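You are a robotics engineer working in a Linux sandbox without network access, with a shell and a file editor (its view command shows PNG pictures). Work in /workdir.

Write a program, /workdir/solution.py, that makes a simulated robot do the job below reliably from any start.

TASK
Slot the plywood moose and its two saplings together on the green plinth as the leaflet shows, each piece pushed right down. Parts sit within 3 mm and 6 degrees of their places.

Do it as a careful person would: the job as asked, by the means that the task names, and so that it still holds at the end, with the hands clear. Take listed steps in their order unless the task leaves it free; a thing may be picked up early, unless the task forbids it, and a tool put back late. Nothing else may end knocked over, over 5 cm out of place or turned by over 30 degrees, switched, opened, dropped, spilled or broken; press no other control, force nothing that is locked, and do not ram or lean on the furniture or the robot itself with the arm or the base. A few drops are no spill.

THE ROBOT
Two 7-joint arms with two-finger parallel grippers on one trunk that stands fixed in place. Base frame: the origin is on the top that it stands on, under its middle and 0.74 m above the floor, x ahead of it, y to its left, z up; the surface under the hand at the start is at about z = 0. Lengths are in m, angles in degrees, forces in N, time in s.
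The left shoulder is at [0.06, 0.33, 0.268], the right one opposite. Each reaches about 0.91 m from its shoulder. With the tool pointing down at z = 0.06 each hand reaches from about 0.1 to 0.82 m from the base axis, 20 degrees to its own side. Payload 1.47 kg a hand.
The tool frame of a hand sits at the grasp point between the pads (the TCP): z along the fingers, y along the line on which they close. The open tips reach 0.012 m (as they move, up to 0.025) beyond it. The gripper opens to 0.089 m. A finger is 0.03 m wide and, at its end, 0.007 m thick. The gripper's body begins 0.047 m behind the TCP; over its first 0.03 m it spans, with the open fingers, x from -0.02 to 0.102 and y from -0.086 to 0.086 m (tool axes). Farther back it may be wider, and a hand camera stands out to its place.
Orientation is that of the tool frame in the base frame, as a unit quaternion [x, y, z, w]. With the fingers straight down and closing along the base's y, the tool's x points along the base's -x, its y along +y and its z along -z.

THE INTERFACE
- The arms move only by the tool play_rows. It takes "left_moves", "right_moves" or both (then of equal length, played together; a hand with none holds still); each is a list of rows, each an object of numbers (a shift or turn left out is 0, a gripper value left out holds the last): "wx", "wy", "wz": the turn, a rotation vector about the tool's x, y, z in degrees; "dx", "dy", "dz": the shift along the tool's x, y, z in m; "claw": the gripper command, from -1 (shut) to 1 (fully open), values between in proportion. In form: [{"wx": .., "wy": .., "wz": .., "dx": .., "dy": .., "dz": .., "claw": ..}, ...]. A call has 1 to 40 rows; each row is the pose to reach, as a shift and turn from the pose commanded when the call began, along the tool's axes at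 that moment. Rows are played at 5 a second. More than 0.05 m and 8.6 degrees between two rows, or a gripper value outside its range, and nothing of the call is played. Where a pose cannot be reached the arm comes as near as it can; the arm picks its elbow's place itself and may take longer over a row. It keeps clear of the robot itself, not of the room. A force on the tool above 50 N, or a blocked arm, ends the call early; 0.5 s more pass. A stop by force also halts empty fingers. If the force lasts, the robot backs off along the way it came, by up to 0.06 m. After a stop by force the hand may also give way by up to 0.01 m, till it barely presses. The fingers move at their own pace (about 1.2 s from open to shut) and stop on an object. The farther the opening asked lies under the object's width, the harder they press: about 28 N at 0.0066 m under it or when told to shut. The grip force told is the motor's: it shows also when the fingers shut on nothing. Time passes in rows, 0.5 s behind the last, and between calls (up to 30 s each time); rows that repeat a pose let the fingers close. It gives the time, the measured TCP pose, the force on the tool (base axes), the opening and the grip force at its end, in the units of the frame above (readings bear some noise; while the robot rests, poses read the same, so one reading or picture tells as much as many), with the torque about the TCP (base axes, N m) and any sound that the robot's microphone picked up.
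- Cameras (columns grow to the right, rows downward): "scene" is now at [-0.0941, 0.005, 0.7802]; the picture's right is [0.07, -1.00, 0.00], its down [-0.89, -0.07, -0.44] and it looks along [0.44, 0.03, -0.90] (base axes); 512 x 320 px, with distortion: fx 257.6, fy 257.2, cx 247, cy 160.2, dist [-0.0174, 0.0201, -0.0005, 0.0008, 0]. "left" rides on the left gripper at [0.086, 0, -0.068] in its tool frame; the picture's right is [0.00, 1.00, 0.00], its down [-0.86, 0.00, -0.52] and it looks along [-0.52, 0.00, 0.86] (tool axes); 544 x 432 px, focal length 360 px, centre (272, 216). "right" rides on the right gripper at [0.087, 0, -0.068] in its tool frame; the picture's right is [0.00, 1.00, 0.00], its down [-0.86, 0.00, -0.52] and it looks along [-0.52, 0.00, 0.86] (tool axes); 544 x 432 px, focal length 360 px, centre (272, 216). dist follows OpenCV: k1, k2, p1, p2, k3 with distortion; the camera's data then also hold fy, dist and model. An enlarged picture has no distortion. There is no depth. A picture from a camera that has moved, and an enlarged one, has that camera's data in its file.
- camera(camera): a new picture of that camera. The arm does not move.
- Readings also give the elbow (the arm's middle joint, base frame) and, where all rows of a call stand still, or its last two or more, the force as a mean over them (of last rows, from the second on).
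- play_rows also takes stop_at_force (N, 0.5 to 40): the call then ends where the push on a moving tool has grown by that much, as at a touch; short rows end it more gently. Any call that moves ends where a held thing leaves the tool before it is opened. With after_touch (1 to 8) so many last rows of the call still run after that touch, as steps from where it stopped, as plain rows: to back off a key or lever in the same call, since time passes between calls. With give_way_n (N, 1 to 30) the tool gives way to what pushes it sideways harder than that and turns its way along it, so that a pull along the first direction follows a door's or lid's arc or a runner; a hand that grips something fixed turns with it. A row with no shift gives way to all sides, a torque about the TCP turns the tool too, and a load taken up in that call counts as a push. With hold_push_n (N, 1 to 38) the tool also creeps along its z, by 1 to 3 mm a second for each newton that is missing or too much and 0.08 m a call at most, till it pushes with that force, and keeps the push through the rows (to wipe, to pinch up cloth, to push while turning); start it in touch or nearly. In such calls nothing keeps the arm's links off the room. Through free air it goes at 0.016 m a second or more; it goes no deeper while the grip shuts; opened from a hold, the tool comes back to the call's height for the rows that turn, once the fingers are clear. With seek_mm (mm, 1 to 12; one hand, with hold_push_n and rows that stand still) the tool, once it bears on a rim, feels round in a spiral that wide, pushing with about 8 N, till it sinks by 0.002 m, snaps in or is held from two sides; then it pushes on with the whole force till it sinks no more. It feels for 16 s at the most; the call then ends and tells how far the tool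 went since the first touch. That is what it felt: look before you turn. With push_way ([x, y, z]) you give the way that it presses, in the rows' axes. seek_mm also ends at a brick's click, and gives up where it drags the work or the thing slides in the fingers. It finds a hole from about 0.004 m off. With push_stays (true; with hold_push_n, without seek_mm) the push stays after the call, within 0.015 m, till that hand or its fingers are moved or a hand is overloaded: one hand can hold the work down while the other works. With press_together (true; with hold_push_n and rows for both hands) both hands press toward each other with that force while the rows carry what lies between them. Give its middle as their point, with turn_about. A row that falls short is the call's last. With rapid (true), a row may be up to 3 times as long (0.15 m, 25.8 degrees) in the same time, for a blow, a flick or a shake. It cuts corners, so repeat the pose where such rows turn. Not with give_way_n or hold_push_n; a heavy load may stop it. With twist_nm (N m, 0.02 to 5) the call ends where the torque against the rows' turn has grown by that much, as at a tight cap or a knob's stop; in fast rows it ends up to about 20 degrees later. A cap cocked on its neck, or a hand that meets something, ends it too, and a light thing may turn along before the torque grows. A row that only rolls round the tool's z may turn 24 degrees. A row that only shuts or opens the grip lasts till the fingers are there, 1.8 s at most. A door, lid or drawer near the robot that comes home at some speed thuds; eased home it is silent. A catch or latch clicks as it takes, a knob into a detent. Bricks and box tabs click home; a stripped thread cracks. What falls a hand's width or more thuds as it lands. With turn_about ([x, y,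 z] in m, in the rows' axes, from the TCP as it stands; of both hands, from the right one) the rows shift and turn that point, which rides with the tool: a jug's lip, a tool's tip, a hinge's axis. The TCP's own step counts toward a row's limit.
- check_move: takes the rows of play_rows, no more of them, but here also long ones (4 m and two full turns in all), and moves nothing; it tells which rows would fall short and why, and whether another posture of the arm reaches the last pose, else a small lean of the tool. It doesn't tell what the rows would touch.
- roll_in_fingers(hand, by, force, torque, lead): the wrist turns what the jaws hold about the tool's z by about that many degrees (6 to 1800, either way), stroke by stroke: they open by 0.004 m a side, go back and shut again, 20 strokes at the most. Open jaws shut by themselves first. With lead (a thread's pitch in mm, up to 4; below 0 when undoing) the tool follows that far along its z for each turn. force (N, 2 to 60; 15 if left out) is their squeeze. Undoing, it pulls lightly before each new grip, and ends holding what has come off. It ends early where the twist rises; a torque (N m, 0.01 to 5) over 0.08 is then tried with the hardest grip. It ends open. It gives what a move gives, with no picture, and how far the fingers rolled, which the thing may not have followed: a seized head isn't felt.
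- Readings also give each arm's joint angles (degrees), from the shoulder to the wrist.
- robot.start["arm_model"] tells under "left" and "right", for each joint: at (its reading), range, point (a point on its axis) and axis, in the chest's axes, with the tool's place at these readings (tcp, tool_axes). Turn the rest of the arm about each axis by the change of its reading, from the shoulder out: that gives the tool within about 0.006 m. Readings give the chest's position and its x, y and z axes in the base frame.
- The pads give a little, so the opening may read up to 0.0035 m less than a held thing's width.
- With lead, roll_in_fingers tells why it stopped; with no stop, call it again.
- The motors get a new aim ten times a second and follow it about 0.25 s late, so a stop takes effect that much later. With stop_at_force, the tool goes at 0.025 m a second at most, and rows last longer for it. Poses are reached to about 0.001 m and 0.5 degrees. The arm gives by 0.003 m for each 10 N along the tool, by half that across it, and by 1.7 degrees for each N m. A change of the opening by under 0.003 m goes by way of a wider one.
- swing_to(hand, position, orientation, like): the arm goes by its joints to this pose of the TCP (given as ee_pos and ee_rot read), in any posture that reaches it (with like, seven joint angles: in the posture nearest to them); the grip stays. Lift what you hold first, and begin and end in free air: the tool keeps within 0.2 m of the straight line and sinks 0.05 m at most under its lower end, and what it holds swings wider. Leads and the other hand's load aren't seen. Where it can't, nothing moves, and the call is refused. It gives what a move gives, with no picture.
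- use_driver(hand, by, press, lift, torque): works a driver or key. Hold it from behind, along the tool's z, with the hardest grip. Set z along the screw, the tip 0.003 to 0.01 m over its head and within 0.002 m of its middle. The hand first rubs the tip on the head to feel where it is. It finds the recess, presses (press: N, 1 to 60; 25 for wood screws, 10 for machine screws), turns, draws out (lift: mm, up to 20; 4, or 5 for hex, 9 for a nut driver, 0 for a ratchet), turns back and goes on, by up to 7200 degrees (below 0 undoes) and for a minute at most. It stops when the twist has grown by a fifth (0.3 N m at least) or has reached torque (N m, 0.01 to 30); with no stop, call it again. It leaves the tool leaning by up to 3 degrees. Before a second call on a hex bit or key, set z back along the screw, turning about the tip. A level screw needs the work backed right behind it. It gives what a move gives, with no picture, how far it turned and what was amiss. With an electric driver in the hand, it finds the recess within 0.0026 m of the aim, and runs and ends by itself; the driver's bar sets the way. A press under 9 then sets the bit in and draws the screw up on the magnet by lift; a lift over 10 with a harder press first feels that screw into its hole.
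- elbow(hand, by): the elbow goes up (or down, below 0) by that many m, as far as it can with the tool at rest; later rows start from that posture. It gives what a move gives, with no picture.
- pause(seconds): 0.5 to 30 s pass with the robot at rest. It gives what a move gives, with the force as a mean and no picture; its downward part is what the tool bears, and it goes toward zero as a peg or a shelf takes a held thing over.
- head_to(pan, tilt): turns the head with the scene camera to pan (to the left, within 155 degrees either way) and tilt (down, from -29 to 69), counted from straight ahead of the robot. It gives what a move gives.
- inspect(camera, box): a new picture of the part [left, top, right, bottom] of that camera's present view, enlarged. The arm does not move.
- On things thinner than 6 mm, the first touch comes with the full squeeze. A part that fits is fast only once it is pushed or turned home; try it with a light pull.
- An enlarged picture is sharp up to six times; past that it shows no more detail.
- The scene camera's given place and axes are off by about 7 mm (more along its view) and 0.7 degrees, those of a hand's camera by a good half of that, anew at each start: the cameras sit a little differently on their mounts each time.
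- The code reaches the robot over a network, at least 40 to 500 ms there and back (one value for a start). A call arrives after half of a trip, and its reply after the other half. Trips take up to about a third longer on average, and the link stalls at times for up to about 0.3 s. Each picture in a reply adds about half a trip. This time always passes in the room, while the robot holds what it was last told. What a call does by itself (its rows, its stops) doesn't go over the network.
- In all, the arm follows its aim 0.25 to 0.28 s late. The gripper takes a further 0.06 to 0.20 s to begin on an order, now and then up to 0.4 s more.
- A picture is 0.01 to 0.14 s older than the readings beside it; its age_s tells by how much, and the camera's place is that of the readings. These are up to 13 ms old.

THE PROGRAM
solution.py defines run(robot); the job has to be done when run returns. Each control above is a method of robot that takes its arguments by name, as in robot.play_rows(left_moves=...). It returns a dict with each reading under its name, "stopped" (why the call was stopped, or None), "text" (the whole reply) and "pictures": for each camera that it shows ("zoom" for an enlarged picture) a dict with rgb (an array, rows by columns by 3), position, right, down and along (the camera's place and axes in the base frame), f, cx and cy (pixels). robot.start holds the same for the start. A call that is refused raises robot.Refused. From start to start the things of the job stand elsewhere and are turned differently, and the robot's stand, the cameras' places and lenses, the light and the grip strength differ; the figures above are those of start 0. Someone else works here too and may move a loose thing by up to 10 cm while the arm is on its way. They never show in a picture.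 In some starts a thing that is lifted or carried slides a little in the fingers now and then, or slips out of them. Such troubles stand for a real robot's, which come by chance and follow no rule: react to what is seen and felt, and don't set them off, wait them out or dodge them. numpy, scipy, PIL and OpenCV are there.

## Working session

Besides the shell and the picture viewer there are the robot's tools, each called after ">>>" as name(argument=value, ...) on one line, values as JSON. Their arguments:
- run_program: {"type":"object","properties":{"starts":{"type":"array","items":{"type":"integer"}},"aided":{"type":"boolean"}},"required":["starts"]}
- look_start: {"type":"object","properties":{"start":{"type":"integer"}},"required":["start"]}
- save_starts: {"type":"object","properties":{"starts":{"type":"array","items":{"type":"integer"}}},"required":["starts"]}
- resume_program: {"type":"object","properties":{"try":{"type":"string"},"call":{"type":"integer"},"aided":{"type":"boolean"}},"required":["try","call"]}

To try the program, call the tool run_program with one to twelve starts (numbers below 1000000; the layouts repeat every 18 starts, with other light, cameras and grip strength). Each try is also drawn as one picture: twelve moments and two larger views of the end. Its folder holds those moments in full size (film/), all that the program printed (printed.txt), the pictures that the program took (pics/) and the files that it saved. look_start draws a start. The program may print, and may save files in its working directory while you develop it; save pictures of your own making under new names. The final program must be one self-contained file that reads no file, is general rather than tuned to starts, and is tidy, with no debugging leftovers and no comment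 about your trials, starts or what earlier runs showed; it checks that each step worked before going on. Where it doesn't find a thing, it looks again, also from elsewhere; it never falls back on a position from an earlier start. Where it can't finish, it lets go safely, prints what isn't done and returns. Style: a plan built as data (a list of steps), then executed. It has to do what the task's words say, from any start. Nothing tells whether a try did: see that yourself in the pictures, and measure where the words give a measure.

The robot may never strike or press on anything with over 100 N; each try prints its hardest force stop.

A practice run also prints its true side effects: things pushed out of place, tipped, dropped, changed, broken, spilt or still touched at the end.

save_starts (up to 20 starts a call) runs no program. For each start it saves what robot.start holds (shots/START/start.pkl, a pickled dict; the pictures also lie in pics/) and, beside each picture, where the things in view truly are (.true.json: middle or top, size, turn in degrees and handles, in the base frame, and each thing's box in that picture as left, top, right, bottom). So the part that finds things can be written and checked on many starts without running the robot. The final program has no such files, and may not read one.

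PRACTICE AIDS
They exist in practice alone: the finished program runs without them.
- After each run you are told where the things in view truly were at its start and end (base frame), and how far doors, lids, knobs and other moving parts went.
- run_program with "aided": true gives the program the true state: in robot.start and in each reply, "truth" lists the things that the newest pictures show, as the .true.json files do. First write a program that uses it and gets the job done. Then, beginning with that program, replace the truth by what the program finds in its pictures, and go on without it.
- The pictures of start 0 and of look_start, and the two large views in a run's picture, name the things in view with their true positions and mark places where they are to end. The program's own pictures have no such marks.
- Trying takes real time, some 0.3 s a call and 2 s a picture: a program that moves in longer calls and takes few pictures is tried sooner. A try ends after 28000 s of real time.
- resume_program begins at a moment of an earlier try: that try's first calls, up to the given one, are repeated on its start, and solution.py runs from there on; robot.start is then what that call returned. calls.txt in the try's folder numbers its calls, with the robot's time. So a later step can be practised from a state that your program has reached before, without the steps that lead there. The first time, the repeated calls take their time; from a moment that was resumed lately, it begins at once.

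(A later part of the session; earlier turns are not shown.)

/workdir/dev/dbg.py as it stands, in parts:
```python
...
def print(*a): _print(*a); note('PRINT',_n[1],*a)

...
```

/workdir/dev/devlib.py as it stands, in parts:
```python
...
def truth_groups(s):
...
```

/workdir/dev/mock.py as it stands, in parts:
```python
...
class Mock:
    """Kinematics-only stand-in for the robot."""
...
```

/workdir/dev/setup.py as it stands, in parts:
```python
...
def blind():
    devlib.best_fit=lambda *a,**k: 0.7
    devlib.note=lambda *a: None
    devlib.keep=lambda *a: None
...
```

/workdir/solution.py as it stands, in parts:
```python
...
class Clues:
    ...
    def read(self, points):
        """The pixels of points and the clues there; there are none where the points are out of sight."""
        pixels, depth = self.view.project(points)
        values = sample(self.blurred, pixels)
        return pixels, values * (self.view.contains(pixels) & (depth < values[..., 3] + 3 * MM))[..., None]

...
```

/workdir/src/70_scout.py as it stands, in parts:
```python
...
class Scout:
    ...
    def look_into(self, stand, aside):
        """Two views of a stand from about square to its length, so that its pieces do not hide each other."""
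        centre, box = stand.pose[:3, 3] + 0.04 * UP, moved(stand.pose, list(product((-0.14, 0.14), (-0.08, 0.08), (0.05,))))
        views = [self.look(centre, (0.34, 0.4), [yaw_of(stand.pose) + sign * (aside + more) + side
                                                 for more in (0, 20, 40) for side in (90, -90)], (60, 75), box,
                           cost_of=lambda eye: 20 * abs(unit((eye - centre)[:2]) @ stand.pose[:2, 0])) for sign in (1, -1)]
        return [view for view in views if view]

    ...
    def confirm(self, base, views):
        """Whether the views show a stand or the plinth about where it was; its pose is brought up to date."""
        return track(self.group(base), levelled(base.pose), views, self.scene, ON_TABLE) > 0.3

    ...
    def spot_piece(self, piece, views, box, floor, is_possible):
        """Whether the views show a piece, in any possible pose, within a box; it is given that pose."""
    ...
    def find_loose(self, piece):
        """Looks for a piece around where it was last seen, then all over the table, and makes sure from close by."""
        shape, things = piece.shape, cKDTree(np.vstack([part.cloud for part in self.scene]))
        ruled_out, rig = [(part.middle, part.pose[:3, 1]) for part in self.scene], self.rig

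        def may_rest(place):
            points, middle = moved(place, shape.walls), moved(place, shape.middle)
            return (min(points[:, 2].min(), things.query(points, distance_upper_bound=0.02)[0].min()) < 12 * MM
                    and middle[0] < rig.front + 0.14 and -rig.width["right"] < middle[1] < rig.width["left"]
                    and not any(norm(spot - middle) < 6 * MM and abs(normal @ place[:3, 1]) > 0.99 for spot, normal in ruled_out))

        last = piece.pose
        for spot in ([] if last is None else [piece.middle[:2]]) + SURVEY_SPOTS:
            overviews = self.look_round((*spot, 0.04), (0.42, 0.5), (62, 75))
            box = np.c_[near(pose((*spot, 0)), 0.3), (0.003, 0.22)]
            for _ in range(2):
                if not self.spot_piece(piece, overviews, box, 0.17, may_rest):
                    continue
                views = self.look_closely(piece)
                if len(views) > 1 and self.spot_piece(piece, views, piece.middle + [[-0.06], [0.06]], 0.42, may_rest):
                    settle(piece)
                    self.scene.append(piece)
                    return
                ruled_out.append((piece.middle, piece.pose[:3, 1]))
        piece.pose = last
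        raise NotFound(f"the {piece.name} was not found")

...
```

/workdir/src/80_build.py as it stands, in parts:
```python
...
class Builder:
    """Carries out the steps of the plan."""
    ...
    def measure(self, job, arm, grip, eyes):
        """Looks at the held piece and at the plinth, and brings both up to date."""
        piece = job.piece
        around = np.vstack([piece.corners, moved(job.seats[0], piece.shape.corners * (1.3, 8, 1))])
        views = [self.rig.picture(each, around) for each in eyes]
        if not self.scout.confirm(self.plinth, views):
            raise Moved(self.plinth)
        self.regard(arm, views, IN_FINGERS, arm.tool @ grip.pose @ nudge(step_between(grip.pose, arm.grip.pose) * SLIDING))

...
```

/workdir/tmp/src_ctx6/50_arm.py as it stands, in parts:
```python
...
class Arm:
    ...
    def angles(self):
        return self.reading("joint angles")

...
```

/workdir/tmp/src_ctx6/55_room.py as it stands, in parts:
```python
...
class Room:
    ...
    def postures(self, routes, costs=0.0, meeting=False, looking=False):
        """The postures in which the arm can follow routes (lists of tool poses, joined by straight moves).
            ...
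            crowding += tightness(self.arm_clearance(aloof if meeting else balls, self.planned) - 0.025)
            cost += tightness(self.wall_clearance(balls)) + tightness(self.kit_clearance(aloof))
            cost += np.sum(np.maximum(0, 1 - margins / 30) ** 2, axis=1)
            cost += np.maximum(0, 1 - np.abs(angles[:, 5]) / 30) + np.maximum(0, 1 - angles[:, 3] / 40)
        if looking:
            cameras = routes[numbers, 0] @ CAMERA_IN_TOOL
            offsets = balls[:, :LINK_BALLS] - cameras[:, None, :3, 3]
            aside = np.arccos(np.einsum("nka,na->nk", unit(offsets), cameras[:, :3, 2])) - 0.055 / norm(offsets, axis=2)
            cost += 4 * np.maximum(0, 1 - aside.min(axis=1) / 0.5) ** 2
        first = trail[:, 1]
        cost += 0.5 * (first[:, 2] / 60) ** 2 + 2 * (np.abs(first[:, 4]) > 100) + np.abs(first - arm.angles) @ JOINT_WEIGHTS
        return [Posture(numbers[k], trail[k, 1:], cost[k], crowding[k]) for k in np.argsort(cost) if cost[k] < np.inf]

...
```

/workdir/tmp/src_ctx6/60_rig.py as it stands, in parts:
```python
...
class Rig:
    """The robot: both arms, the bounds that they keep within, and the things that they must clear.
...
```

>>> run_program(starts=[8111,8210,8305])

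```text
start 8111: the program ran to its end; ended at 611 s after 381 calls; force stops 0; side effects: none; picture: runs/024_start8111/film.png
truly, at the start (base frame, m): oval plinth middle [0.253, 0.181, 0.011], turned -92.0 degrees; leg piece middle [0.247, 0.554, 0.064], turned -76.0 degrees; leg piece middle [0.274, 0.443, 0.064], turned -76.0 degrees; belly rib middle [0.255, 0.521, 0.046], turned -76.0 degrees; belly rib middle [0.282, 0.41, 0.046], turned -76.0 degrees; shoulder rib middle [0.264, 0.484, 0.055], turned -76.0 degrees; moose scarf middle [0.179, -0.044, 0.043], turned -87.0 degrees; antler piece middle [0.186, -0.157, 0.056], turned -87.0 degrees; moose muzzle middle [0.184, -0.119, 0.038], turned -87.0 degrees; fir sapling middle [0.177, -0.006, 0.044], turned -87.0 degrees; fir sapling middle [0.182, -0.082, 0.044], turned -87.0 degrees; moose body middle [0.395, 0.103, 0.055], turned -100.0 degrees; narrow slotted holder middle [0.4, 0.129, 0.013], turned -100.0 degrees; slotted holder middle [0.264, 0.484, 0.013], turned -76.0 degrees; leaflet middle [0.589, 0.304, 0.133], turned -84.0 degrees; slotted holder middle [0.182, -0.082, 0.013], turned -87.0 degrees
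truly, at the end (base frame, m): oval plinth middle [0.251, 0.181, 0.011], turned -92.0 degrees; leg piece middle [0.253, 0.245, 0.062], turned -92.0 degrees; leg piece middle [0.249, 0.117, 0.062], turned -92.0 degrees; belly rib middle [0.252, 0.18, 0.118], turned -92.0 degrees; belly rib middle [0.252, 0.212, 0.118], turned -91.0 degrees; shoulder rib middle [0.251, 0.149, 0.121], turned -92.0 degrees; moose scarf middle [0.249, 0.089, 0.141], turned -92.0 degrees; antler piece middle [0.248, 0.057, 0.176], turned -92.0 degrees; moose muzzle middle [0.247, 0.023, 0.144], turned -91.0 degrees; fir sapling middle [0.209, 0.198, 0.042], turned -2.0 degrees; fir sapling middle [0.294, 0.164, 0.042], turned -2.0 degrees; moose body middle [0.25, 0.134, 0.123], turned -92.0 degrees; bridge pier middle [0.375, -0.4, 0.023], turned -98.0 degrees; road deck middle [0.34, -0.315, 0.007], turned 2.0 degrees; bridge pier middle [0.265, -0.4, 0.023], turned -84.0 degrees; slotted holder middle [0.264, 0.484, 0.013], turned -76.0 degrees
All pieces are in place.

start 8210: the program ran to its end; ended at 708 s after 402 calls; force stops 0; side effects: none; picture: runs/024_start8210/film.png
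truly, at the start (base frame, m): oval plinth middle [0.178, 0.182, 0.011], turned -171.0 degrees; leg piece middle [0.277, 0.54, 0.064], turned -109.0 degrees; leg piece middle [0.241, 0.432, 0.064], turned -109.0 degrees; belly rib middle [0.267, 0.508, 0.046], turned -109.0 degrees; belly rib middle [0.23, 0.4, 0.046], turned -109.0 degrees; shoulder rib middle [0.254, 0.472, 0.055], turned -109.0 degrees; moose scarf middle [0.34, -0.08, 0.043], turned -108.0 degrees; antler piece middle [0.304, -0.188, 0.056], turned -108.0 degrees; moose muzzle middle [0.316, -0.152, 0.038], turned -108.0 degrees; fir sapling middle [0.351, -0.043, 0.044], turned -108.0 degrees; fir sapling middle [0.328, -0.116, 0.044], turned -108.0 degrees; moose body middle [0.388, 0.214, 0.055], turned -68.0 degrees; leaflet middle [0.584, 0.193, 0.133], turned -94.0 degrees; narrow slotted holder middle [0.378, 0.238, 0.013], turned -68.0 degrees; slotted holder middle [0.328, -0.116, 0.013], turned -108.0 degrees; slotted holder middle [0.254, 0.472, 0.013], turned -109.0 degrees
truly, at the end (base frame, m): oval plinth middle [0.178, 0.181, 0.011], turned -171.0 degrees; leg piece middle [0.115, 0.17, 0.062], turned -171.0 degrees; leg piece middle [0.242, 0.191, 0.062], turned -171.0 degrees; belly rib middle [0.179, 0.18, 0.118], turned -171.0 degrees; belly rib middle [0.147, 0.175, 0.118], turned -171.0 degrees; shoulder rib middle [0.21, 0.185, 0.121], turned -171.0 degrees; moose scarf middle [0.269, 0.195, 0.141], turned -171.0 degrees; antler piece middle [0.301, 0.2, 0.176], turned 9.0 degrees; moose muzzle middle [0.334, 0.205, 0.144], turned 9.0 degrees; fir sapling middle [0.169, 0.136, 0.042], turned -81.0 degrees; fir sapling middle [0.187, 0.226, 0.042], turned -81.0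 degrees; moose body middle [0.224, 0.188, 0.123], turned 9.0 degrees; bridge pier middle [0.375, -0.4, 0.023], turned -98.0 degrees; road deck middle [0.34, -0.315, 0.007], turned 2.0 degrees; slotted holder middle [0.255, 0.473, 0.013], turned -108.0 degrees; bridge pier middle [0.265, -0.4, 0.023], turned -84.0 degrees
All pieces are in place.

start 8305: the program ran to its end; ended at 733 s after 402 calls; force stops 0; side effects: none; picture: runs/024_start8305/film.png
truly, at the start (base frame, m): oval plinth middle [0.245, 0.27, 0.011], turned -70.0 degrees; leg piece middle [0.245, 0.597, 0.064], turned -128.0 degrees; leg piece middle [0.174, 0.508, 0.064], turned -128.0 degrees; belly rib middle [0.224, 0.57, 0.046], turned -128.0 degrees; belly rib middle [0.153, 0.481, 0.046], turned -128.0 degrees; shoulder rib middle [0.2, 0.541, 0.055], turned -128.0 degrees; moose scarf middle [0.367, 0.046, 0.043], turned -70.0 degrees; antler piece middle [0.406, -0.061, 0.056], turned -70.0 degrees; moose muzzle middle [0.393, -0.026, 0.038], turned -70.0 degrees; fir sapling middle [0.354, 0.081, 0.044], turned -70.0 degrees; fir sapling middle [0.38, 0.01, 0.044], turned -70.0 degrees; moose body middle [0.393, 0.262, 0.055], turned -102.0 degrees; slotted holder middle [0.38, 0.01, 0.013], turned -70.0 degrees; leaflet middle [0.586, 0.307, 0.133], turned -91.0 degrees; narrow slotted holder middle [0.399, 0.288, 0.013], turned -102.0 degrees; slotted holder middle [0.2, 0.541, 0.013], turned -128.0 degrees
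truly, at the end (base frame, m): oval plinth middle [0.244, 0.269, 0.011], turned -71.0 degrees; leg piece middle [0.223, 0.329, 0.062], turned -70.0 degrees; leg piece middle [0.266, 0.208, 0.062], turned 110.0 degrees; belly rib middle [0.245, 0.269, 0.118], turned 110.0 degrees; belly rib middle [0.234, 0.298, 0.118], turned -70.0 degrees; shoulder rib middle [0.256, 0.238, 0.121], turned 110.0 degrees; moose scarf middle [0.276, 0.182, 0.141], turned -71.0 degrees; antler piece middle [0.287, 0.151, 0.176], turned -71.0 degrees; moose muzzle middle [0.298, 0.12, 0.144], turned -70.0 degrees; fir sapling middle [0.198, 0.27, 0.042], turned 19.0 degrees; fir sapling middle [0.29, 0.268, 0.042], turned 20.0 degrees; moose body middle [0.26, 0.225, 0.123], turned -70.0 degrees; bridge pier middle [0.375, -0.3, 0.023], turned -98.0 degrees; bridge pier middle [0.265, -0.3, 0.023], turned -84.0 degrees; slotted holder middle [0.2, 0.541, 0.013], turned -128.0 degrees; road deck middle [0.34, -0.215, 0.007], turned 2.0 degrees
All pieces are in place.
```

```bash
cd /workdir; ls runs/024_start8111 | grep -v pkl; cat runs/024_start8111/printed.txt; for r in runs/024_*; do echo == $r; grep -E 'identify|PRINT|RAISED|stopped play|SOUND|FIND|HAND_OVER' $r/log.txt | cut -c1-150; grep CHECK $r/log.txt | tail -11 | cut -c1-70; done
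```

```text
calls.txt
film
film.png
log.txt
pics
printed.txt
solution.py
All pieces are in place.
== runs/024_start8111
  identify [('antlers', 0.7), ('muzzle', 0.45), ('sapling', 0.61), ('scarf', 0.73), ('sapling', 0.65)]
  identify [('body', 0.75)]
  identify [('belly rib', 0.32)]
  identify []
  identify [('leg', 0.49), ('shoulder rib', 0.53), ('belly rib', 0.44), ('leg', 0.37)]
  identify [('belly rib', 0.69), ('leg', 0.51), ('shoulder rib', 0.54), ('belly rib', 0.41), ('leg', 0.39)]
PRINT 381 All pieces are in place.
  CHECK sapling [-0.   0.1 -0.2  0.1  0.2 -1.8]
  CHECK sapling [-0.1 -0.4 -0.4  0.2 -0.2  0.1]
  CHECK leg [ 0.1  0.1  0.4  0.1 -0.1 -0.3]
  CHECK leg [-0.4 -0.3  0.4 -0.3  0.2  0.2]
  CHECK body [ 0.2  0.   0.   0.1 -0.1 -0. ]
  CHECK belly rib [ 0.1  0.7  0.5  0.3 -0.9 -0.2]
  CHECK belly rib [-0.6  0.4  0.4  0.1  0.  -0.4]
  CHECK shoulder rib [-0.3 -0.5  0.2 -0.2  0.1  0.4]
  CHECK scarf [ 0.1 -0.2  0.3 -0.2 -0.2 -0.4]
  CHECK muzzle [ 0.3  0.1  0.4  0.1 -0.1  0.1]
  CHECK antlers [-0.4 -0.1 -0.1 -0.1  0.2  0.1]
== runs/024_start8210
  identify [('antlers', 0.63), ('muzzle', 0.42), ('sapling', 0.6), ('scarf', 0.69), ('sapling', 0.66)]
  [40] RAISED swing_to swing_to was refused: it found no way there; nothing moved
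  [42] RAISED swing_to swing_to was refused: it found no way there; nothing moved
  [44] RAISED swing_to swing_to was refused: it found no way there; nothing moved
  [46] RAISED swing_to swing_to was refused: it found no way there; nothing moved
  [48] RAISED swing_to swing_to was refused: it found no way there; nothing moved
  [50] RAISED swing_to swing_to was refused: it found no way there; nothing moved
  [52] RAISED swing_to swing_to was refused: it found no way there; nothing moved
  [53] RAISED swing_to swing_to was refused: it found no way there; nothing moved
  [54] RAISED swing_to swing_to was refused: it found no way there; nothing moved
  [56] RAISED swing_to swing_to was refused: it found no way there; nothing moved
  [58] RAISED swing_to swing_to was refused: it found no way there; nothing moved
  identify [('belly rib', 0.63), ('leg', 0.57), ('shoulder rib', 0.72), ('belly rib', 0.79), ('leg', 0.61)]
  identify []
  identify []
  identify []
  identify [('body', 0.71)]
PRINT 402 All pieces are in place.
  CHECK sapling [ 0.4  0.4 -0.4  0.9 -0.3  0.8]
  CHECK sapling [ 0.2 -0.2  0.2  0.1 -0.   0.6]
  CHECK leg [-0.1 -0.  -0.1 -0.1  0.  -0.2]
  CHECK leg [ 0.3 -0.1 -0.   0.1 -0.  -0.3]
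  CHECK body [-0.1 -0.3 -0.1 -0.2  0.  -0. ]
  CHECK belly rib [-0.5 -0.1 -0.2 -0.1  0.4  0.2]
  CHECK belly rib [-0.2 -0.5 -0.1 -0.3  0.1  0. ]
  CHECK shoulder rib [-0.3  0.2 -0.2  0.1  0.2  0.4]
  CHECK scarf [-0.1  0.4 -0.2  0.2  0.2 -0.5]
  CHECK muzzle [ 0.2  0.2 -0.2  0.7  0.6 -0.3]
  CHECK antlers [ 0.1  0.3  0.2  0.2 -0.1 -0. ]
== runs/024_start8305
  [7] RAISED swing_to swing_to was refused: it found no way there; nothing moved
  identify [('antlers', 0.69), ('muzzle', 0.49), ('sapling', 0.55), ('scarf', 0.67), ('sapling', 0.61)]
  identify []
  identify [('body', 0.78)]
  identify [('belly rib', 0.78), ('leg', 0.65), ('shoulder rib', 0.87), ('belly rib', 0.73), ('leg', 0.58)]
PRINT 402 All pieces are in place.
  CHECK sapling [-0.2 -0.1  0.1  0.2  0.1 -0.3]
  CHECK sapling [-0.8 -0.3 -0.2  0.1 -0.1 -0.2]
  CHECK leg [ 0.2  0.2  0.3  0.  -0.6 -0.2]
  CHECK leg [ 0.2  0.2  0.1  0.2 -0.   0.2]
  CHECK body [-0.   0.2 -0.1  0.1 -0.1  0. ]
  CHECK belly rib [-0.2 -0.1 -0.5 -0.3  0.3  0.1]
  CHECK belly rib [ 0.2  0.3 -0.5  0.1  0.  -0.1]
  CHECK shoulder rib [ 0.4  0.  -0.4  0.1 -0.2  0.1]
  CHECK scarf [ 0.2 -0.  -0.3 -0.3 -0.4 -0.2]
  CHECK muzzle [ 0.3 -0.1  0.5 -0.1  0.7  0.3]
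  CHECK antlers [-0.   0.4  0.1  0.2  0.1 -0.2]
```

View /workdir/runs/024_start8111/film.png

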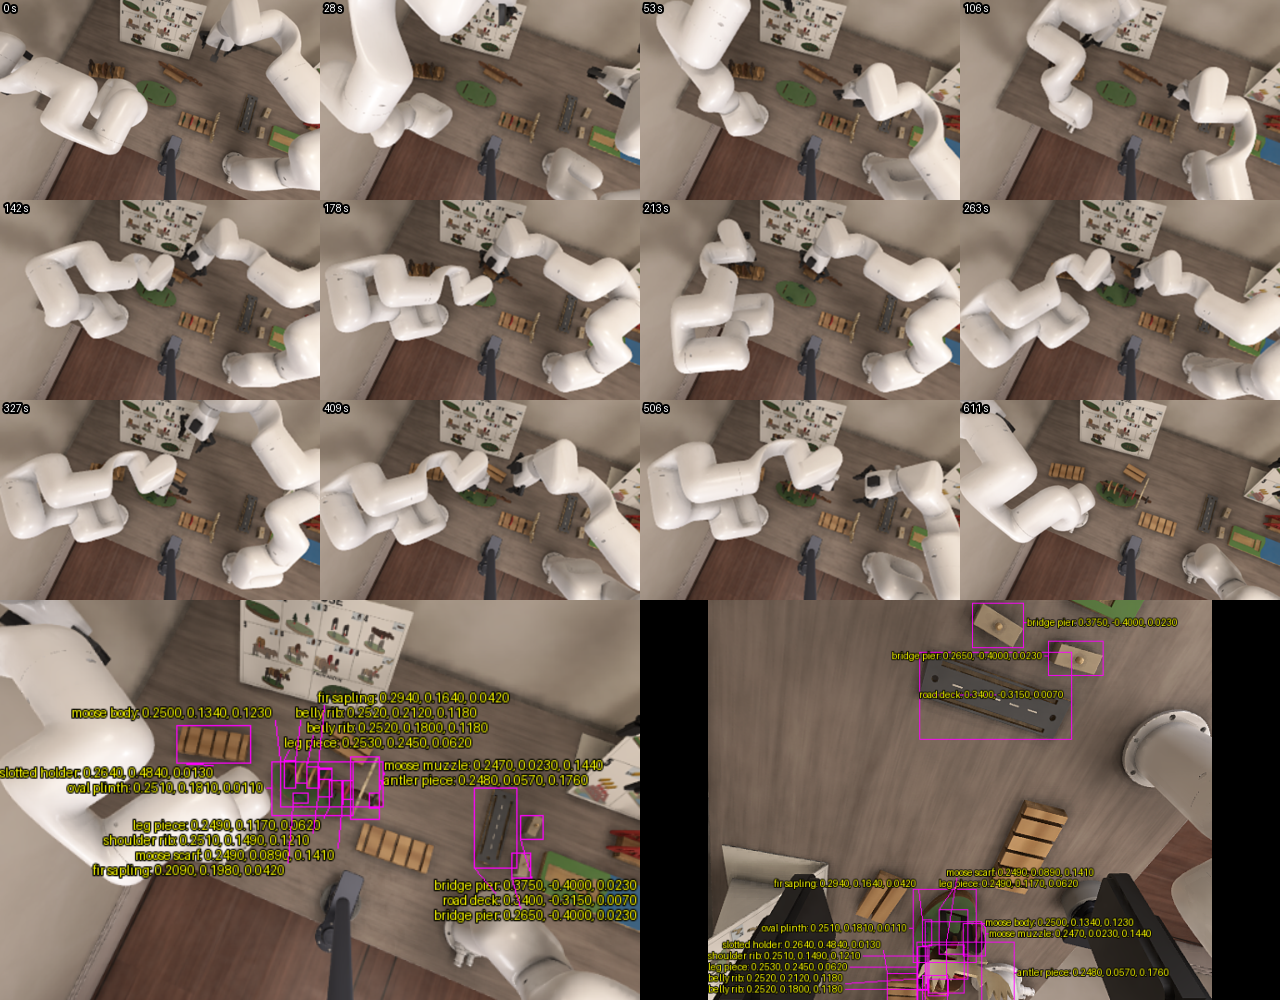

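```bash
cd /workdir; sed -n 14,62p runs/024_start8210/log.txt | cut -c1-140; grep -c RAISED runs/02[034]_*/log.txt
```

```text
  calibrate True [(array([-3.8, -2.6,  3.2,  0.4,  0.1, -0.1]), array([-0.029, -0.096, -0.059], dtype=float32)), (array([-4.5,  0.9, -1.9,  
  [32] fit rack 1 v [1] 0.41 [ 1.   0.6 -0.1  0.   0.  -0.6]
  [33] t=54/53 swing right [ 0.412 -0.119  0.265] [ 10. -14.  19. 125.   4.  67.  30.] off 1.0 
  [36] t=58/57 swing right [ 0.399 -0.161  0.265] [  5. -21.  19. 130.   6.  69.  54.] off 1.0 
  [38] fit rack 1 v [11, 12] 0.48 [ 1.1  2.7 -0.5 -0.   0.  -0.6]
  [38] fit rack 1 v [11, 12] 0.48 [ 0.   0.1 -0.3 -0.   0.  -0. ]
  identify [('antlers', 0.63), ('muzzle', 0.42), ('sapling', 0.6), ('scarf', 0.69), ('sapling', 0.66)]
  [38] fit holder 1 v [1] 0.00 (0.08)
  [38] fit holder 1 v [1] 0.00 (0.11)
  [38] fit holder 1 v [1] 0.00 (0.09)
  [38] fit holder 1 v [1] 0.00 (0.12)
  [38] fit rack 1 v [2] 0.36 [-0.4  1.7 -0.  -0.  -0.   1. ]
  [39] t=72/78 swing left [0.28  0.315 0.567] [-60. -31.  48.  75. -11. 135.  72.] off 1.0 
  [40] RAISED swing_to swing_to was refused: it found no way there; nothing moved
  [41] t=74/80 swing right [ 0.4  -0.33  0.42] [-27. -26.  19. 108.   8.  96.  61.] off 1.0 
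  [42] RAISED swing_to swing_to was refused: it found no way there; nothing moved
  [43] t=77/83 swing left [0.219 0.296 0.552] [-89. -55.  22.  85.  19. 142. -40.] off 1.0 
  [44] RAISED swing_to swing_to was refused: it found no way there; nothing moved
  [45] t=80/86 swing left [0.232 0.344 0.451] [-107.  -62.   29.  107.   21.  141.   60.] off 3.0 
  [46] RAISED swing_to swing_to was refused: it found no way there; nothing moved
  [47] t=82/87 swing right [ 0.4  -0.33  0.42] [-27. -26.  19. 108.   8.  96.  61.] off 1.0 
  [48] RAISED swing_to swing_to was refused: it found no way there; nothing moved
  [49] t=84/89 swing left [0.175 0.258 0.413] [-135.  -82.   -8.  127.   17.  160.   -3.] off 26.0 
  [50] RAISED swing_to swing_to was refused: it found no way there; nothing moved
  [51] t=88/92 swing left [0.151 0.355 0.355] [-114.  -90.    3.  141.   22.  130.  115.] off 1.0 
  [52] RAISED swing_to swing_to was refused: it found no way there; nothing moved
  [53] RAISED swing_to swing_to was refused: it found no way there; nothing moved
  [54] RAISED swing_to swing_to was refused: it found no way there; nothing moved
  [55] t=93/96 swing left [0.141 0.362 0.366] [-145.  -85.  -21.  148.   27.  139.  -75.] off 6.0 
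  [56] RAISED swing_to swing_to was refused: it found no way there; nothing moved
  [57] t=98/100 swing left [0.151 0.363 0.352] [-113.  -91.    2.  143.   23.  128.  111.] off 1.0 
  [58] RAISED swing_to swing_to was refused: it found no way there; nothing moved
  [59] t=101/104 swing left [0.139 0.354 0.539] [-102.  -58.    7.   96.   14.  139.  119.] off 1.0 
  [60] t=103/106 swing left [0.266 0.337 0.536] [-27. -33.  11.  91.   7. 124. 109.] off 1.0 
  [61] t=105/108 swing left [0.35  0.406 0.317] [  2.  -4.   2. 112. -22. 113. 150.] off 3.0 
  [63] fit rack 1 v [13] 0.37 [-0.3 -0.2 -0.2 -0.  -0.   1.1]
  [63] fit rack 1 v [13] 0.37 [ 0.   0.  -0.1 -0.  -0.   0. ]
  identify [('belly rib', 0.63), ('leg', 0.57), ('shoulder rib', 0.72), ('belly rib', 0.79), ('leg', 0.61)]
  [63] fit holder 1 v [2] 0.55 [-0.9  0.5 -0.  -0.   0.  -1.6]
  [64] t=113/117 swing left [0.447 0.288 0.265] [  8. -18.  -1. 129.  -1.  68.  44.] off 1.0 
  [67] t=116/121 swing left [0.463 0.247 0.265] [ 13. -13.  -1. 125.  -1.  68.  19.] off 1.0 
  [69] fit holder 2 v [14, 15] 0.00 (0.05)
  identify []
  [69] fit holder 2 v [14, 15] 0.00 (0.03)
  identify []
  [69] fit holder 2 v [14, 15] 0.00 (0.06)
  identify []
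  [69] fit holder 2 v [14, 15] 0.66 [   0.8   -0.1   -0.9   -0.     0.1 -179.9]
  [69] fit holder 2 v [14, 15] 0.66 [ 0.  -0.1 -0.1 -0.1 -0.  -0. ]
runs/020_start1006/log.txt:0
runs/020_start2023/log.txt:0
runs/020_start3040/log.txt:0
runs/020_start4057/log.txt:0
runs/020_start5074/log.txt:0
runs/020_start6091/log.txt:2
runs/023_start7200/log.txt:2
runs/023_start7301/log.txt:134
runs/023_start7402/log.txt:2
runs/023_start7503/log.txt:0
runs/023_start7604/log.txt:0
runs/023_start7705/log.txt:0
runs/024_start8111/log.txt:0
runs/024_start8210/log.txt:11
runs/024_start8305/log.txt:1
```

```bash
cd /workdir; sed -n 38,60p runs/024_start8210/calls.txt | cut -c1-330
```

```text
38 59.4 s inspect
39 72.0 s swing_to
40 73.8 s swing_to
41 77.2 s swing_to
42 80.4 s swing_to
43 81.6 s swing_to
44 84.1 s swing_to
45 87.6 s swing_to
46 93.0 s swing_to
47 97.8 s swing_to
48 101.0 s swing_to
49 103.3 s swing_to
50 105.1 s swing_to
51 106.3 s pause
52 106.5 s inspect
53 113.3 s swing_to
54 114.5 s pause
55 114.7 s inspect
56 116.3 s swing_to
57 117.5 s pause
58 117.8 s inspect
59 133.6 s play_rows
60 135.4 s swing_to
```

```bash
cd /workdir; cat > tmp/t9.py <<'P'
import sys; sys.path.insert(0,'/workdir/dev')
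from setup import *
import devlib
blind()
f=Rig.try_travel
def tt(self,room,routes,postures):
    print(room.arm.name,len(postures))
    if len(routes)<60:
        for p in postures[:5]: print('   ',p.angles[0].round(),round(p.cost,1),round(p.crowding,1),routes[p.route][0][:3,3],routes[p.route][0][:3,2].round(2))
    return f(self,room,routes,postures)
Rig.try_travel=tt
for s in (2,7,11):
    m=Mock(s); b=Builder(m); m.rig=b.rig; G=truth_groups(s); b.plinth.pose=G['plinth'][0].pose; b.scene.append(b.plinth); print('layout',s)
    b.scout.look_into(G['rackL'][0],15)
print(b.rig.arms['left'].limits)
P
python3 tmp/t9.py
```

```text
layout 2
left 1
    [-157. -101.  -20.  161.   33.  137.  -92.] 22.0 0.0 [0.161 0.405 0.317] [ 0.58  0.42 -0.69]
left 49
    [  4.  -5.   0. 112. -23. 113. 149.] 9.1 0.0 [0.349 0.408 0.317] [-0.6   0.4  -0.69]
    [-17.  -5.  20. 112. -22. 112. 148.] 9.2 0.0 [0.349 0.408 0.317] [-0.6   0.4  -0.69]
    [ 25.  -5. -20. 112. -24. 114. 151.] 9.2 0.0 [0.349 0.408 0.317] [-0.6   0.4  -0.69]
    [-38.  -6.  40. 112. -21. 111. 146.] 9.3 0.0 [0.349 0.408 0.317] [-0.6   0.4  -0.69]
    [-60. -10.  60. 113. -18. 110. 142.] 9.5 0.0 [0.349 0.408 0.317] [-0.6   0.4  -0.69]
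layout 7
left 18
    [ 18.  -8.   0. 129. -33. 111. 148.] 6.8 0.0 [0.31  0.395 0.278] [-0.53  0.7  -0.48]
    [ -3.  -8.  20. 129. -32. 110. 146.] 6.8 0.0 [0.31  0.395 0.278] [-0.53  0.7  -0.48]
    [-24. -10.  40. 130. -30. 108. 143.] 7.0 0.0 [0.31  0.395 0.278] [-0.53  0.7  -0.48]
    [-47. -17.  60. 130. -26. 104. 137.] 7.2 0.0 [0.31  0.395 0.278] [-0.53  0.7  -0.48]
    [ 39.  -8. -20. 129. -34. 113. 150.] 7.4 0.0 [0.31  0.395 0.278] [-0.53  0.7  -0.48]
layout 11
left 6
    [ -28.  -67.    0.  147.    0.  101. -159.] 14.4 0.0 [0.189 0.397 0.317] [-0.01 -0.01 -1.  ]
    [ 16. -82.  60. 172.  -2.  90.  95.] 19.1 0.0 [0.209 0.342 0.226] [ 0.31  0.82 -0.48]
    [ -58.  -66.   20.  153.   19.   92. -160.] 19.1 0.0 [0.234 0.405 0.265] [-0.01 -0.02 -1.  ]
    [ -17.  -62.    0.  146.    1.   97. -128.] 19.1 0.0 [0.223 0.377 0.317] [-0.01 -0.02 -1.  ]
    [ -10. -100.   40.  173.    0.   82.   60.] 19.2 0.0 [0.228 0.391 0.259] [ 0.26  0.67 -0.69]
left 11
    [ 14.  16.   0. 101. -27. 119. 152.] 19.8 0.0 [0.402 0.364 0.278] [-0.66  0.57 -0.48]
    [ 32.  16. -20. 101. -25. 117. 148.] 19.9 0.0 [0.402 0.364 0.278] [-0.66  0.57 -0.48]
    [ -4.  16.  20. 100. -30. 121. 156.] 20.0 0.0 [0.402 0.364 0.278] [-0.66  0.57 -0.48]
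    [ 49.  19. -40. 101. -22. 115. 144.] 20.1 0.0 [0.402 0.364 0.278] [-0.66  0.57 -0.48]
    [  7.  -7.   0. 115. -26. 111. 145.] 20.1 0.0 [0.351 0.409 0.317] [-0.54  0.47 -0.69]
[[-175.  175.]
 [-116.  118.]
 [-175.  175.]
 [  -3.  181.]
 [-175.  175.]
 [ -95.  178.]
 [-175.  175.]]
```

```bash
cd /workdir; python3 - <<'P'
def sub(p,a,b):
    s=open(p).read(); assert s.count(a)==1,(p,a); open(p,'w').write(s.replace(a,b))
sub('src/55_room.py',"""            cost += 4 * np.maximum(0, 1 - aside.min(axis=1) / 0.5) ** 2
""","""            cost += 4 * np.maximum(0, 1 - aside.min(axis=1) / 0.5) ** 2
            cost[np.abs(angles[:, 0]) > 100] = np.inf
""")
sub('src/70_scout.py',"""            for _ in range(2):
                if not self.spot_piece(piece, overviews""","""            for _ in range(2 if overviews else 0):
                if not self.spot_piece(piece, overviews""")
sub('src/80_build.py',"""        if not self.scout.confirm(self.plinth, views):
            return
""","""        if not views or not self.scout.confirm(self.plinth, views):
            return
""")
P
dev/mk.sh; awk 'length>120 {print FILENAME":"FNR": "length}' src/*.py | wc -l; awk 'length>120 {print FILENAME":"FNR": "$0}' src/*.py
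python3 - <<'P'
import ast,re
s=open('/workdir/solution.py').read(); t=ast.parse(s)
names=set()
for n in ast.walk(t):
    if isinstance(n,(ast.FunctionDef,ast.ClassDef)): names.add(n.name)
    if isinstance(n,ast.Name) and isinstance(n.ctx,ast.Store): names.add(n.id)
    if isinstance(n,ast.Attribute) and isinstance(n.ctx,ast.Store): names.add(n.attr)
    if isinstance(n,ast.alias): names.add(n.asname or n.name)
print([n for n in names if len(re.findall(r'\b'+n+r'\b',s))<2])
for f in ast.walk(t):
    if isinstance(f,ast.FunctionDef):
        st={n.id for n in ast.walk(f) if isinstance(n,ast.Name) and isinstance(n.ctx,ast.Store)}|{a.arg for a in f.args.args}
        ld={n.id for n in ast.walk(f) if isinstance(n,ast.Name) and isinstance(n.ctx,ast.Load)}
        if st-ld-{'_'}: print(f.name,st-ld-{'_'})
P
```

```text
43
src/35_search.py:33:     """From 0 to 1: how well the views show the parts in their places; very good edges make up for glare on the paint."""
src/35_search.py:64:     points, tangents, skin = (a @ (1, 1j, 0) for a in (points[top], tangents[top], skin[skin[:, 2] > height - 0.1 * MM]))
src/40_hunt.py:72:     turns = Rotation.from_euler("yxz", np.c_[dice.uniform(0, 360, 12000), tilts, dice.uniform(0, 360, 12000)], degrees=True)
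src/40_hunt.py:77:         steps = dice.normal(size=(len(best), 6)) * stride * dice.random((len(best), 1)) * np.r_[0, np.diff(best) == 0][:, None]
src/40_hunt.py:90:         return all(norm(moved(place, shape.corners) - moved(other, shape.corners), axis=1).max() > 6 * MM for other in poses)
src/50_arm.py:66:     blocks = ((0.015, gap / 2 + 0.007, tip_reach(gap)), (0.024, gap / 2 + 0.045, -0.047), (0.038, gap / 2 + 0.045, -0.076))
src/50_arm.py:68:     return tool[2, 3] + min(0.102 * x - 0.03 * abs(y) - 0.047 * z, *(c * z - a * abs(x) - b * abs(y) for a, b, c in blocks))
src/50_arm.py:168:         return [Part("hand", shape, (self.tool if tool is None else tool) @ place) for shape, place in hand_blocks(self.gap)]
src/50_arm.py:194:         self.play([shifted(self.aim, shift * way) for shift in shifts], hold_push_n=2.5, push_way=(-self.aim[2, :3]).tolist())
src/55_room.py:52:         At a meeting, the route takes the hand right up to the other. For looking, the arm should keep out of the picture.
src/55_room.py:81:         cost += 0.5 * (first[:, 2] / 60) ** 2 + 2 * (np.abs(first[:, 4]) > 100) + np.abs(first - arm.angles) @ JOINT_WEIGHTS
src/55_room.py:103:         vias = np.clip(vias + dice.normal(size=vias.shape) * (25, 15, 25, 25, 10, 25, 30), limits[:, 0] + 12, limits[:, 1] - 12)
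src/55_room.py:115:         postures = sorted((each for each in postures if each.crowding < np.inf), key=lambda each: each.cost + each.crowding)
src/60_rig.py:80:         return self.try_travel(room, routes, room.postures(routes, [-5 * arm.side * route[0][1, 3] for route in routes]))
src/60_rig.py:106:             cost = cost_of((tools[0] @ CAMERA_IN_TOOL)[:3, 3]) + i / len(distances) + j / len(headings) + k / len(pitches)
src/70_scout.py:98:         good = [[view for view in views if view.lens is lens and agreement([plinth], [view], []) > 0.55] for lens in lenses]
src/70_scout.py:141:         centre, box = stand.pose[:3, 3] + 0.04 * UP, moved(stand.pose, list(product((-0.14, 0.14), (-0.08, 0.08), (0.05,))))
src/70_scout.py:144:                            cost_of=lambda eye: 20 * abs(unit((eye - centre)[:2]) @ stand.pose[:2, 0])) for sign in (1, -1)]
src/70_scout.py:148:         """Fits a stand to views, and tells which of the missing pieces are in its slots: (likeness, piece, pose) for each."""
src/70_scout.py:180:             starts = [start @ way for start in search(view, base.shape, near(last, 0.25)) for way in (np.eye(4), HALF_TURN)]
src/70_scout.py:213:                     and not any(norm(spot - middle) < 6 * MM and abs(normal @ place[:3, 1]) > 0.99 for spot, normal in ruled_out))
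src/70_scout.py:235:         return self.look_round(middle, (distance, distance + 0.08), (50, 65, 35), middle + 1.3 * (piece.corners - middle),
src/75_grips.py:11:     return [Grip(inv(tips @ way @ pose((0, 0, -tip_reach(width)))), width, cost, on_top) for way in (np.eye(4), HALF_TURN)]
src/75_grips.py:17:             for grip in grips_at(pose((hold[0] * MM, 0, hold[1] * MM), turn("y", tilt) @ TOOL_DOWN), PLY * MM, abs(tilt) / 10, True)]
src/75_grips.py:47:     """Grips across the edges that come at either face, straight or aslant; the shallow ones suit a piece on the table."""
src/75_grips.py:87:     """Whether a hand can come to a piece with one grip while the other hand has it in another, and that one then leave."""
src/75_grips.py:99:     """Poses of a piece in mid-air at which the giver comes from its side and the taker from the other, both from above."""
src/75_grips.py:106:             for (x, z), yaw, lean, tip in product(((0.3, 0.32), (0.24, 0.27)), (0, 30, -30), (0, -30, 30), (0, 25, -25))]
src/80_build.py:66:         """Tool poses from above everything near a place down to the piece in it, the last stretch against the way out."""
src/80_build.py:82:         tools = [at + share * (close - at) for share in (0, 0.3, 0.7)] + [close + share * (high - close) for share in (0, 0.4)]
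src/80_build.py:84:                 and all(min(hand_clearance(tool, gap, *surroundings), hand_floor(tool, gap)) > 0.5 * MM for tool in tools))
src/80_build.py:100:         return {arm: least_costs(Room(self.rig, arm).postures(routes, costs), len(routes)).reshape(len(grips), -1).min(axis=1)
src/80_build.py:106:         takers = sorted(zip(placing[self.rig.other(arm)] + [top.cost for top in self.tops], self.tops), key=lambda pair: pair[0])
src/80_build.py:158:         costs = 100 * (0.08 - np.minimum(self.free_table((piece.middle + shifts)[:, :2]), 0.08)) + 15 * norm(shifts, axis=1)
src/80_build.py:177:                 if self.has_room(leaving, grip, 0, beyond) and all(hand_clearance(tool, 0, beyond[0]) > MM for tool in passing):
src/80_build.py:319:             if np.any(np.array(gap_between(planned, tool)) > (0.02, 20)) or not can_share(piece.shape, giver.grip, grip, 0.3 * MM):
src/80_build.py:335:         headings = yaw_of(seat) + np.array([side + aside for aside in (20, -20, 0, 40, -40, 55, -55) for side in (90, -90)])
src/80_build.py:338:             self.rig.aim_camera(self.rig.other(arm), hovering[:3, 3] + 0.006 * UP, distance + np.array([0, 0.08, 0.18]), headings,
src/80_build.py:339:                                 (35, 22, 50), lambda eye: 6 * hidden_share(eye, points, blockers), planned=planned, may_clear=False)
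src/80_build.py:351:         self.regard(arm, views, IN_FINGERS, arm.tool @ grip.pose @ nudge(step_between(grip.pose, arm.grip.pose) * SLIDING))
src/80_build.py:402:         if not best_fit([piece], [piece.pose, job.nearest_seat], views, self.scene, spread(1.5, 1.5)) or not job.is_seated:
src/80_build.py:412:             places.append(shifted(place, -min(moved(place, piece.shape.corners)[:, 2].min(), -tip_reach(arm.gap) - MM) * UP))
src/80_build.py:473:         views = self.scout.look_round(around.mean(axis=0), (0.34, 0.42), (30, 45, 60), around, yaw_of(self.plinth.pose) + 45)
['run']
pinch {'z'}
reach_cost {'self'}
grasp {'self'}
```

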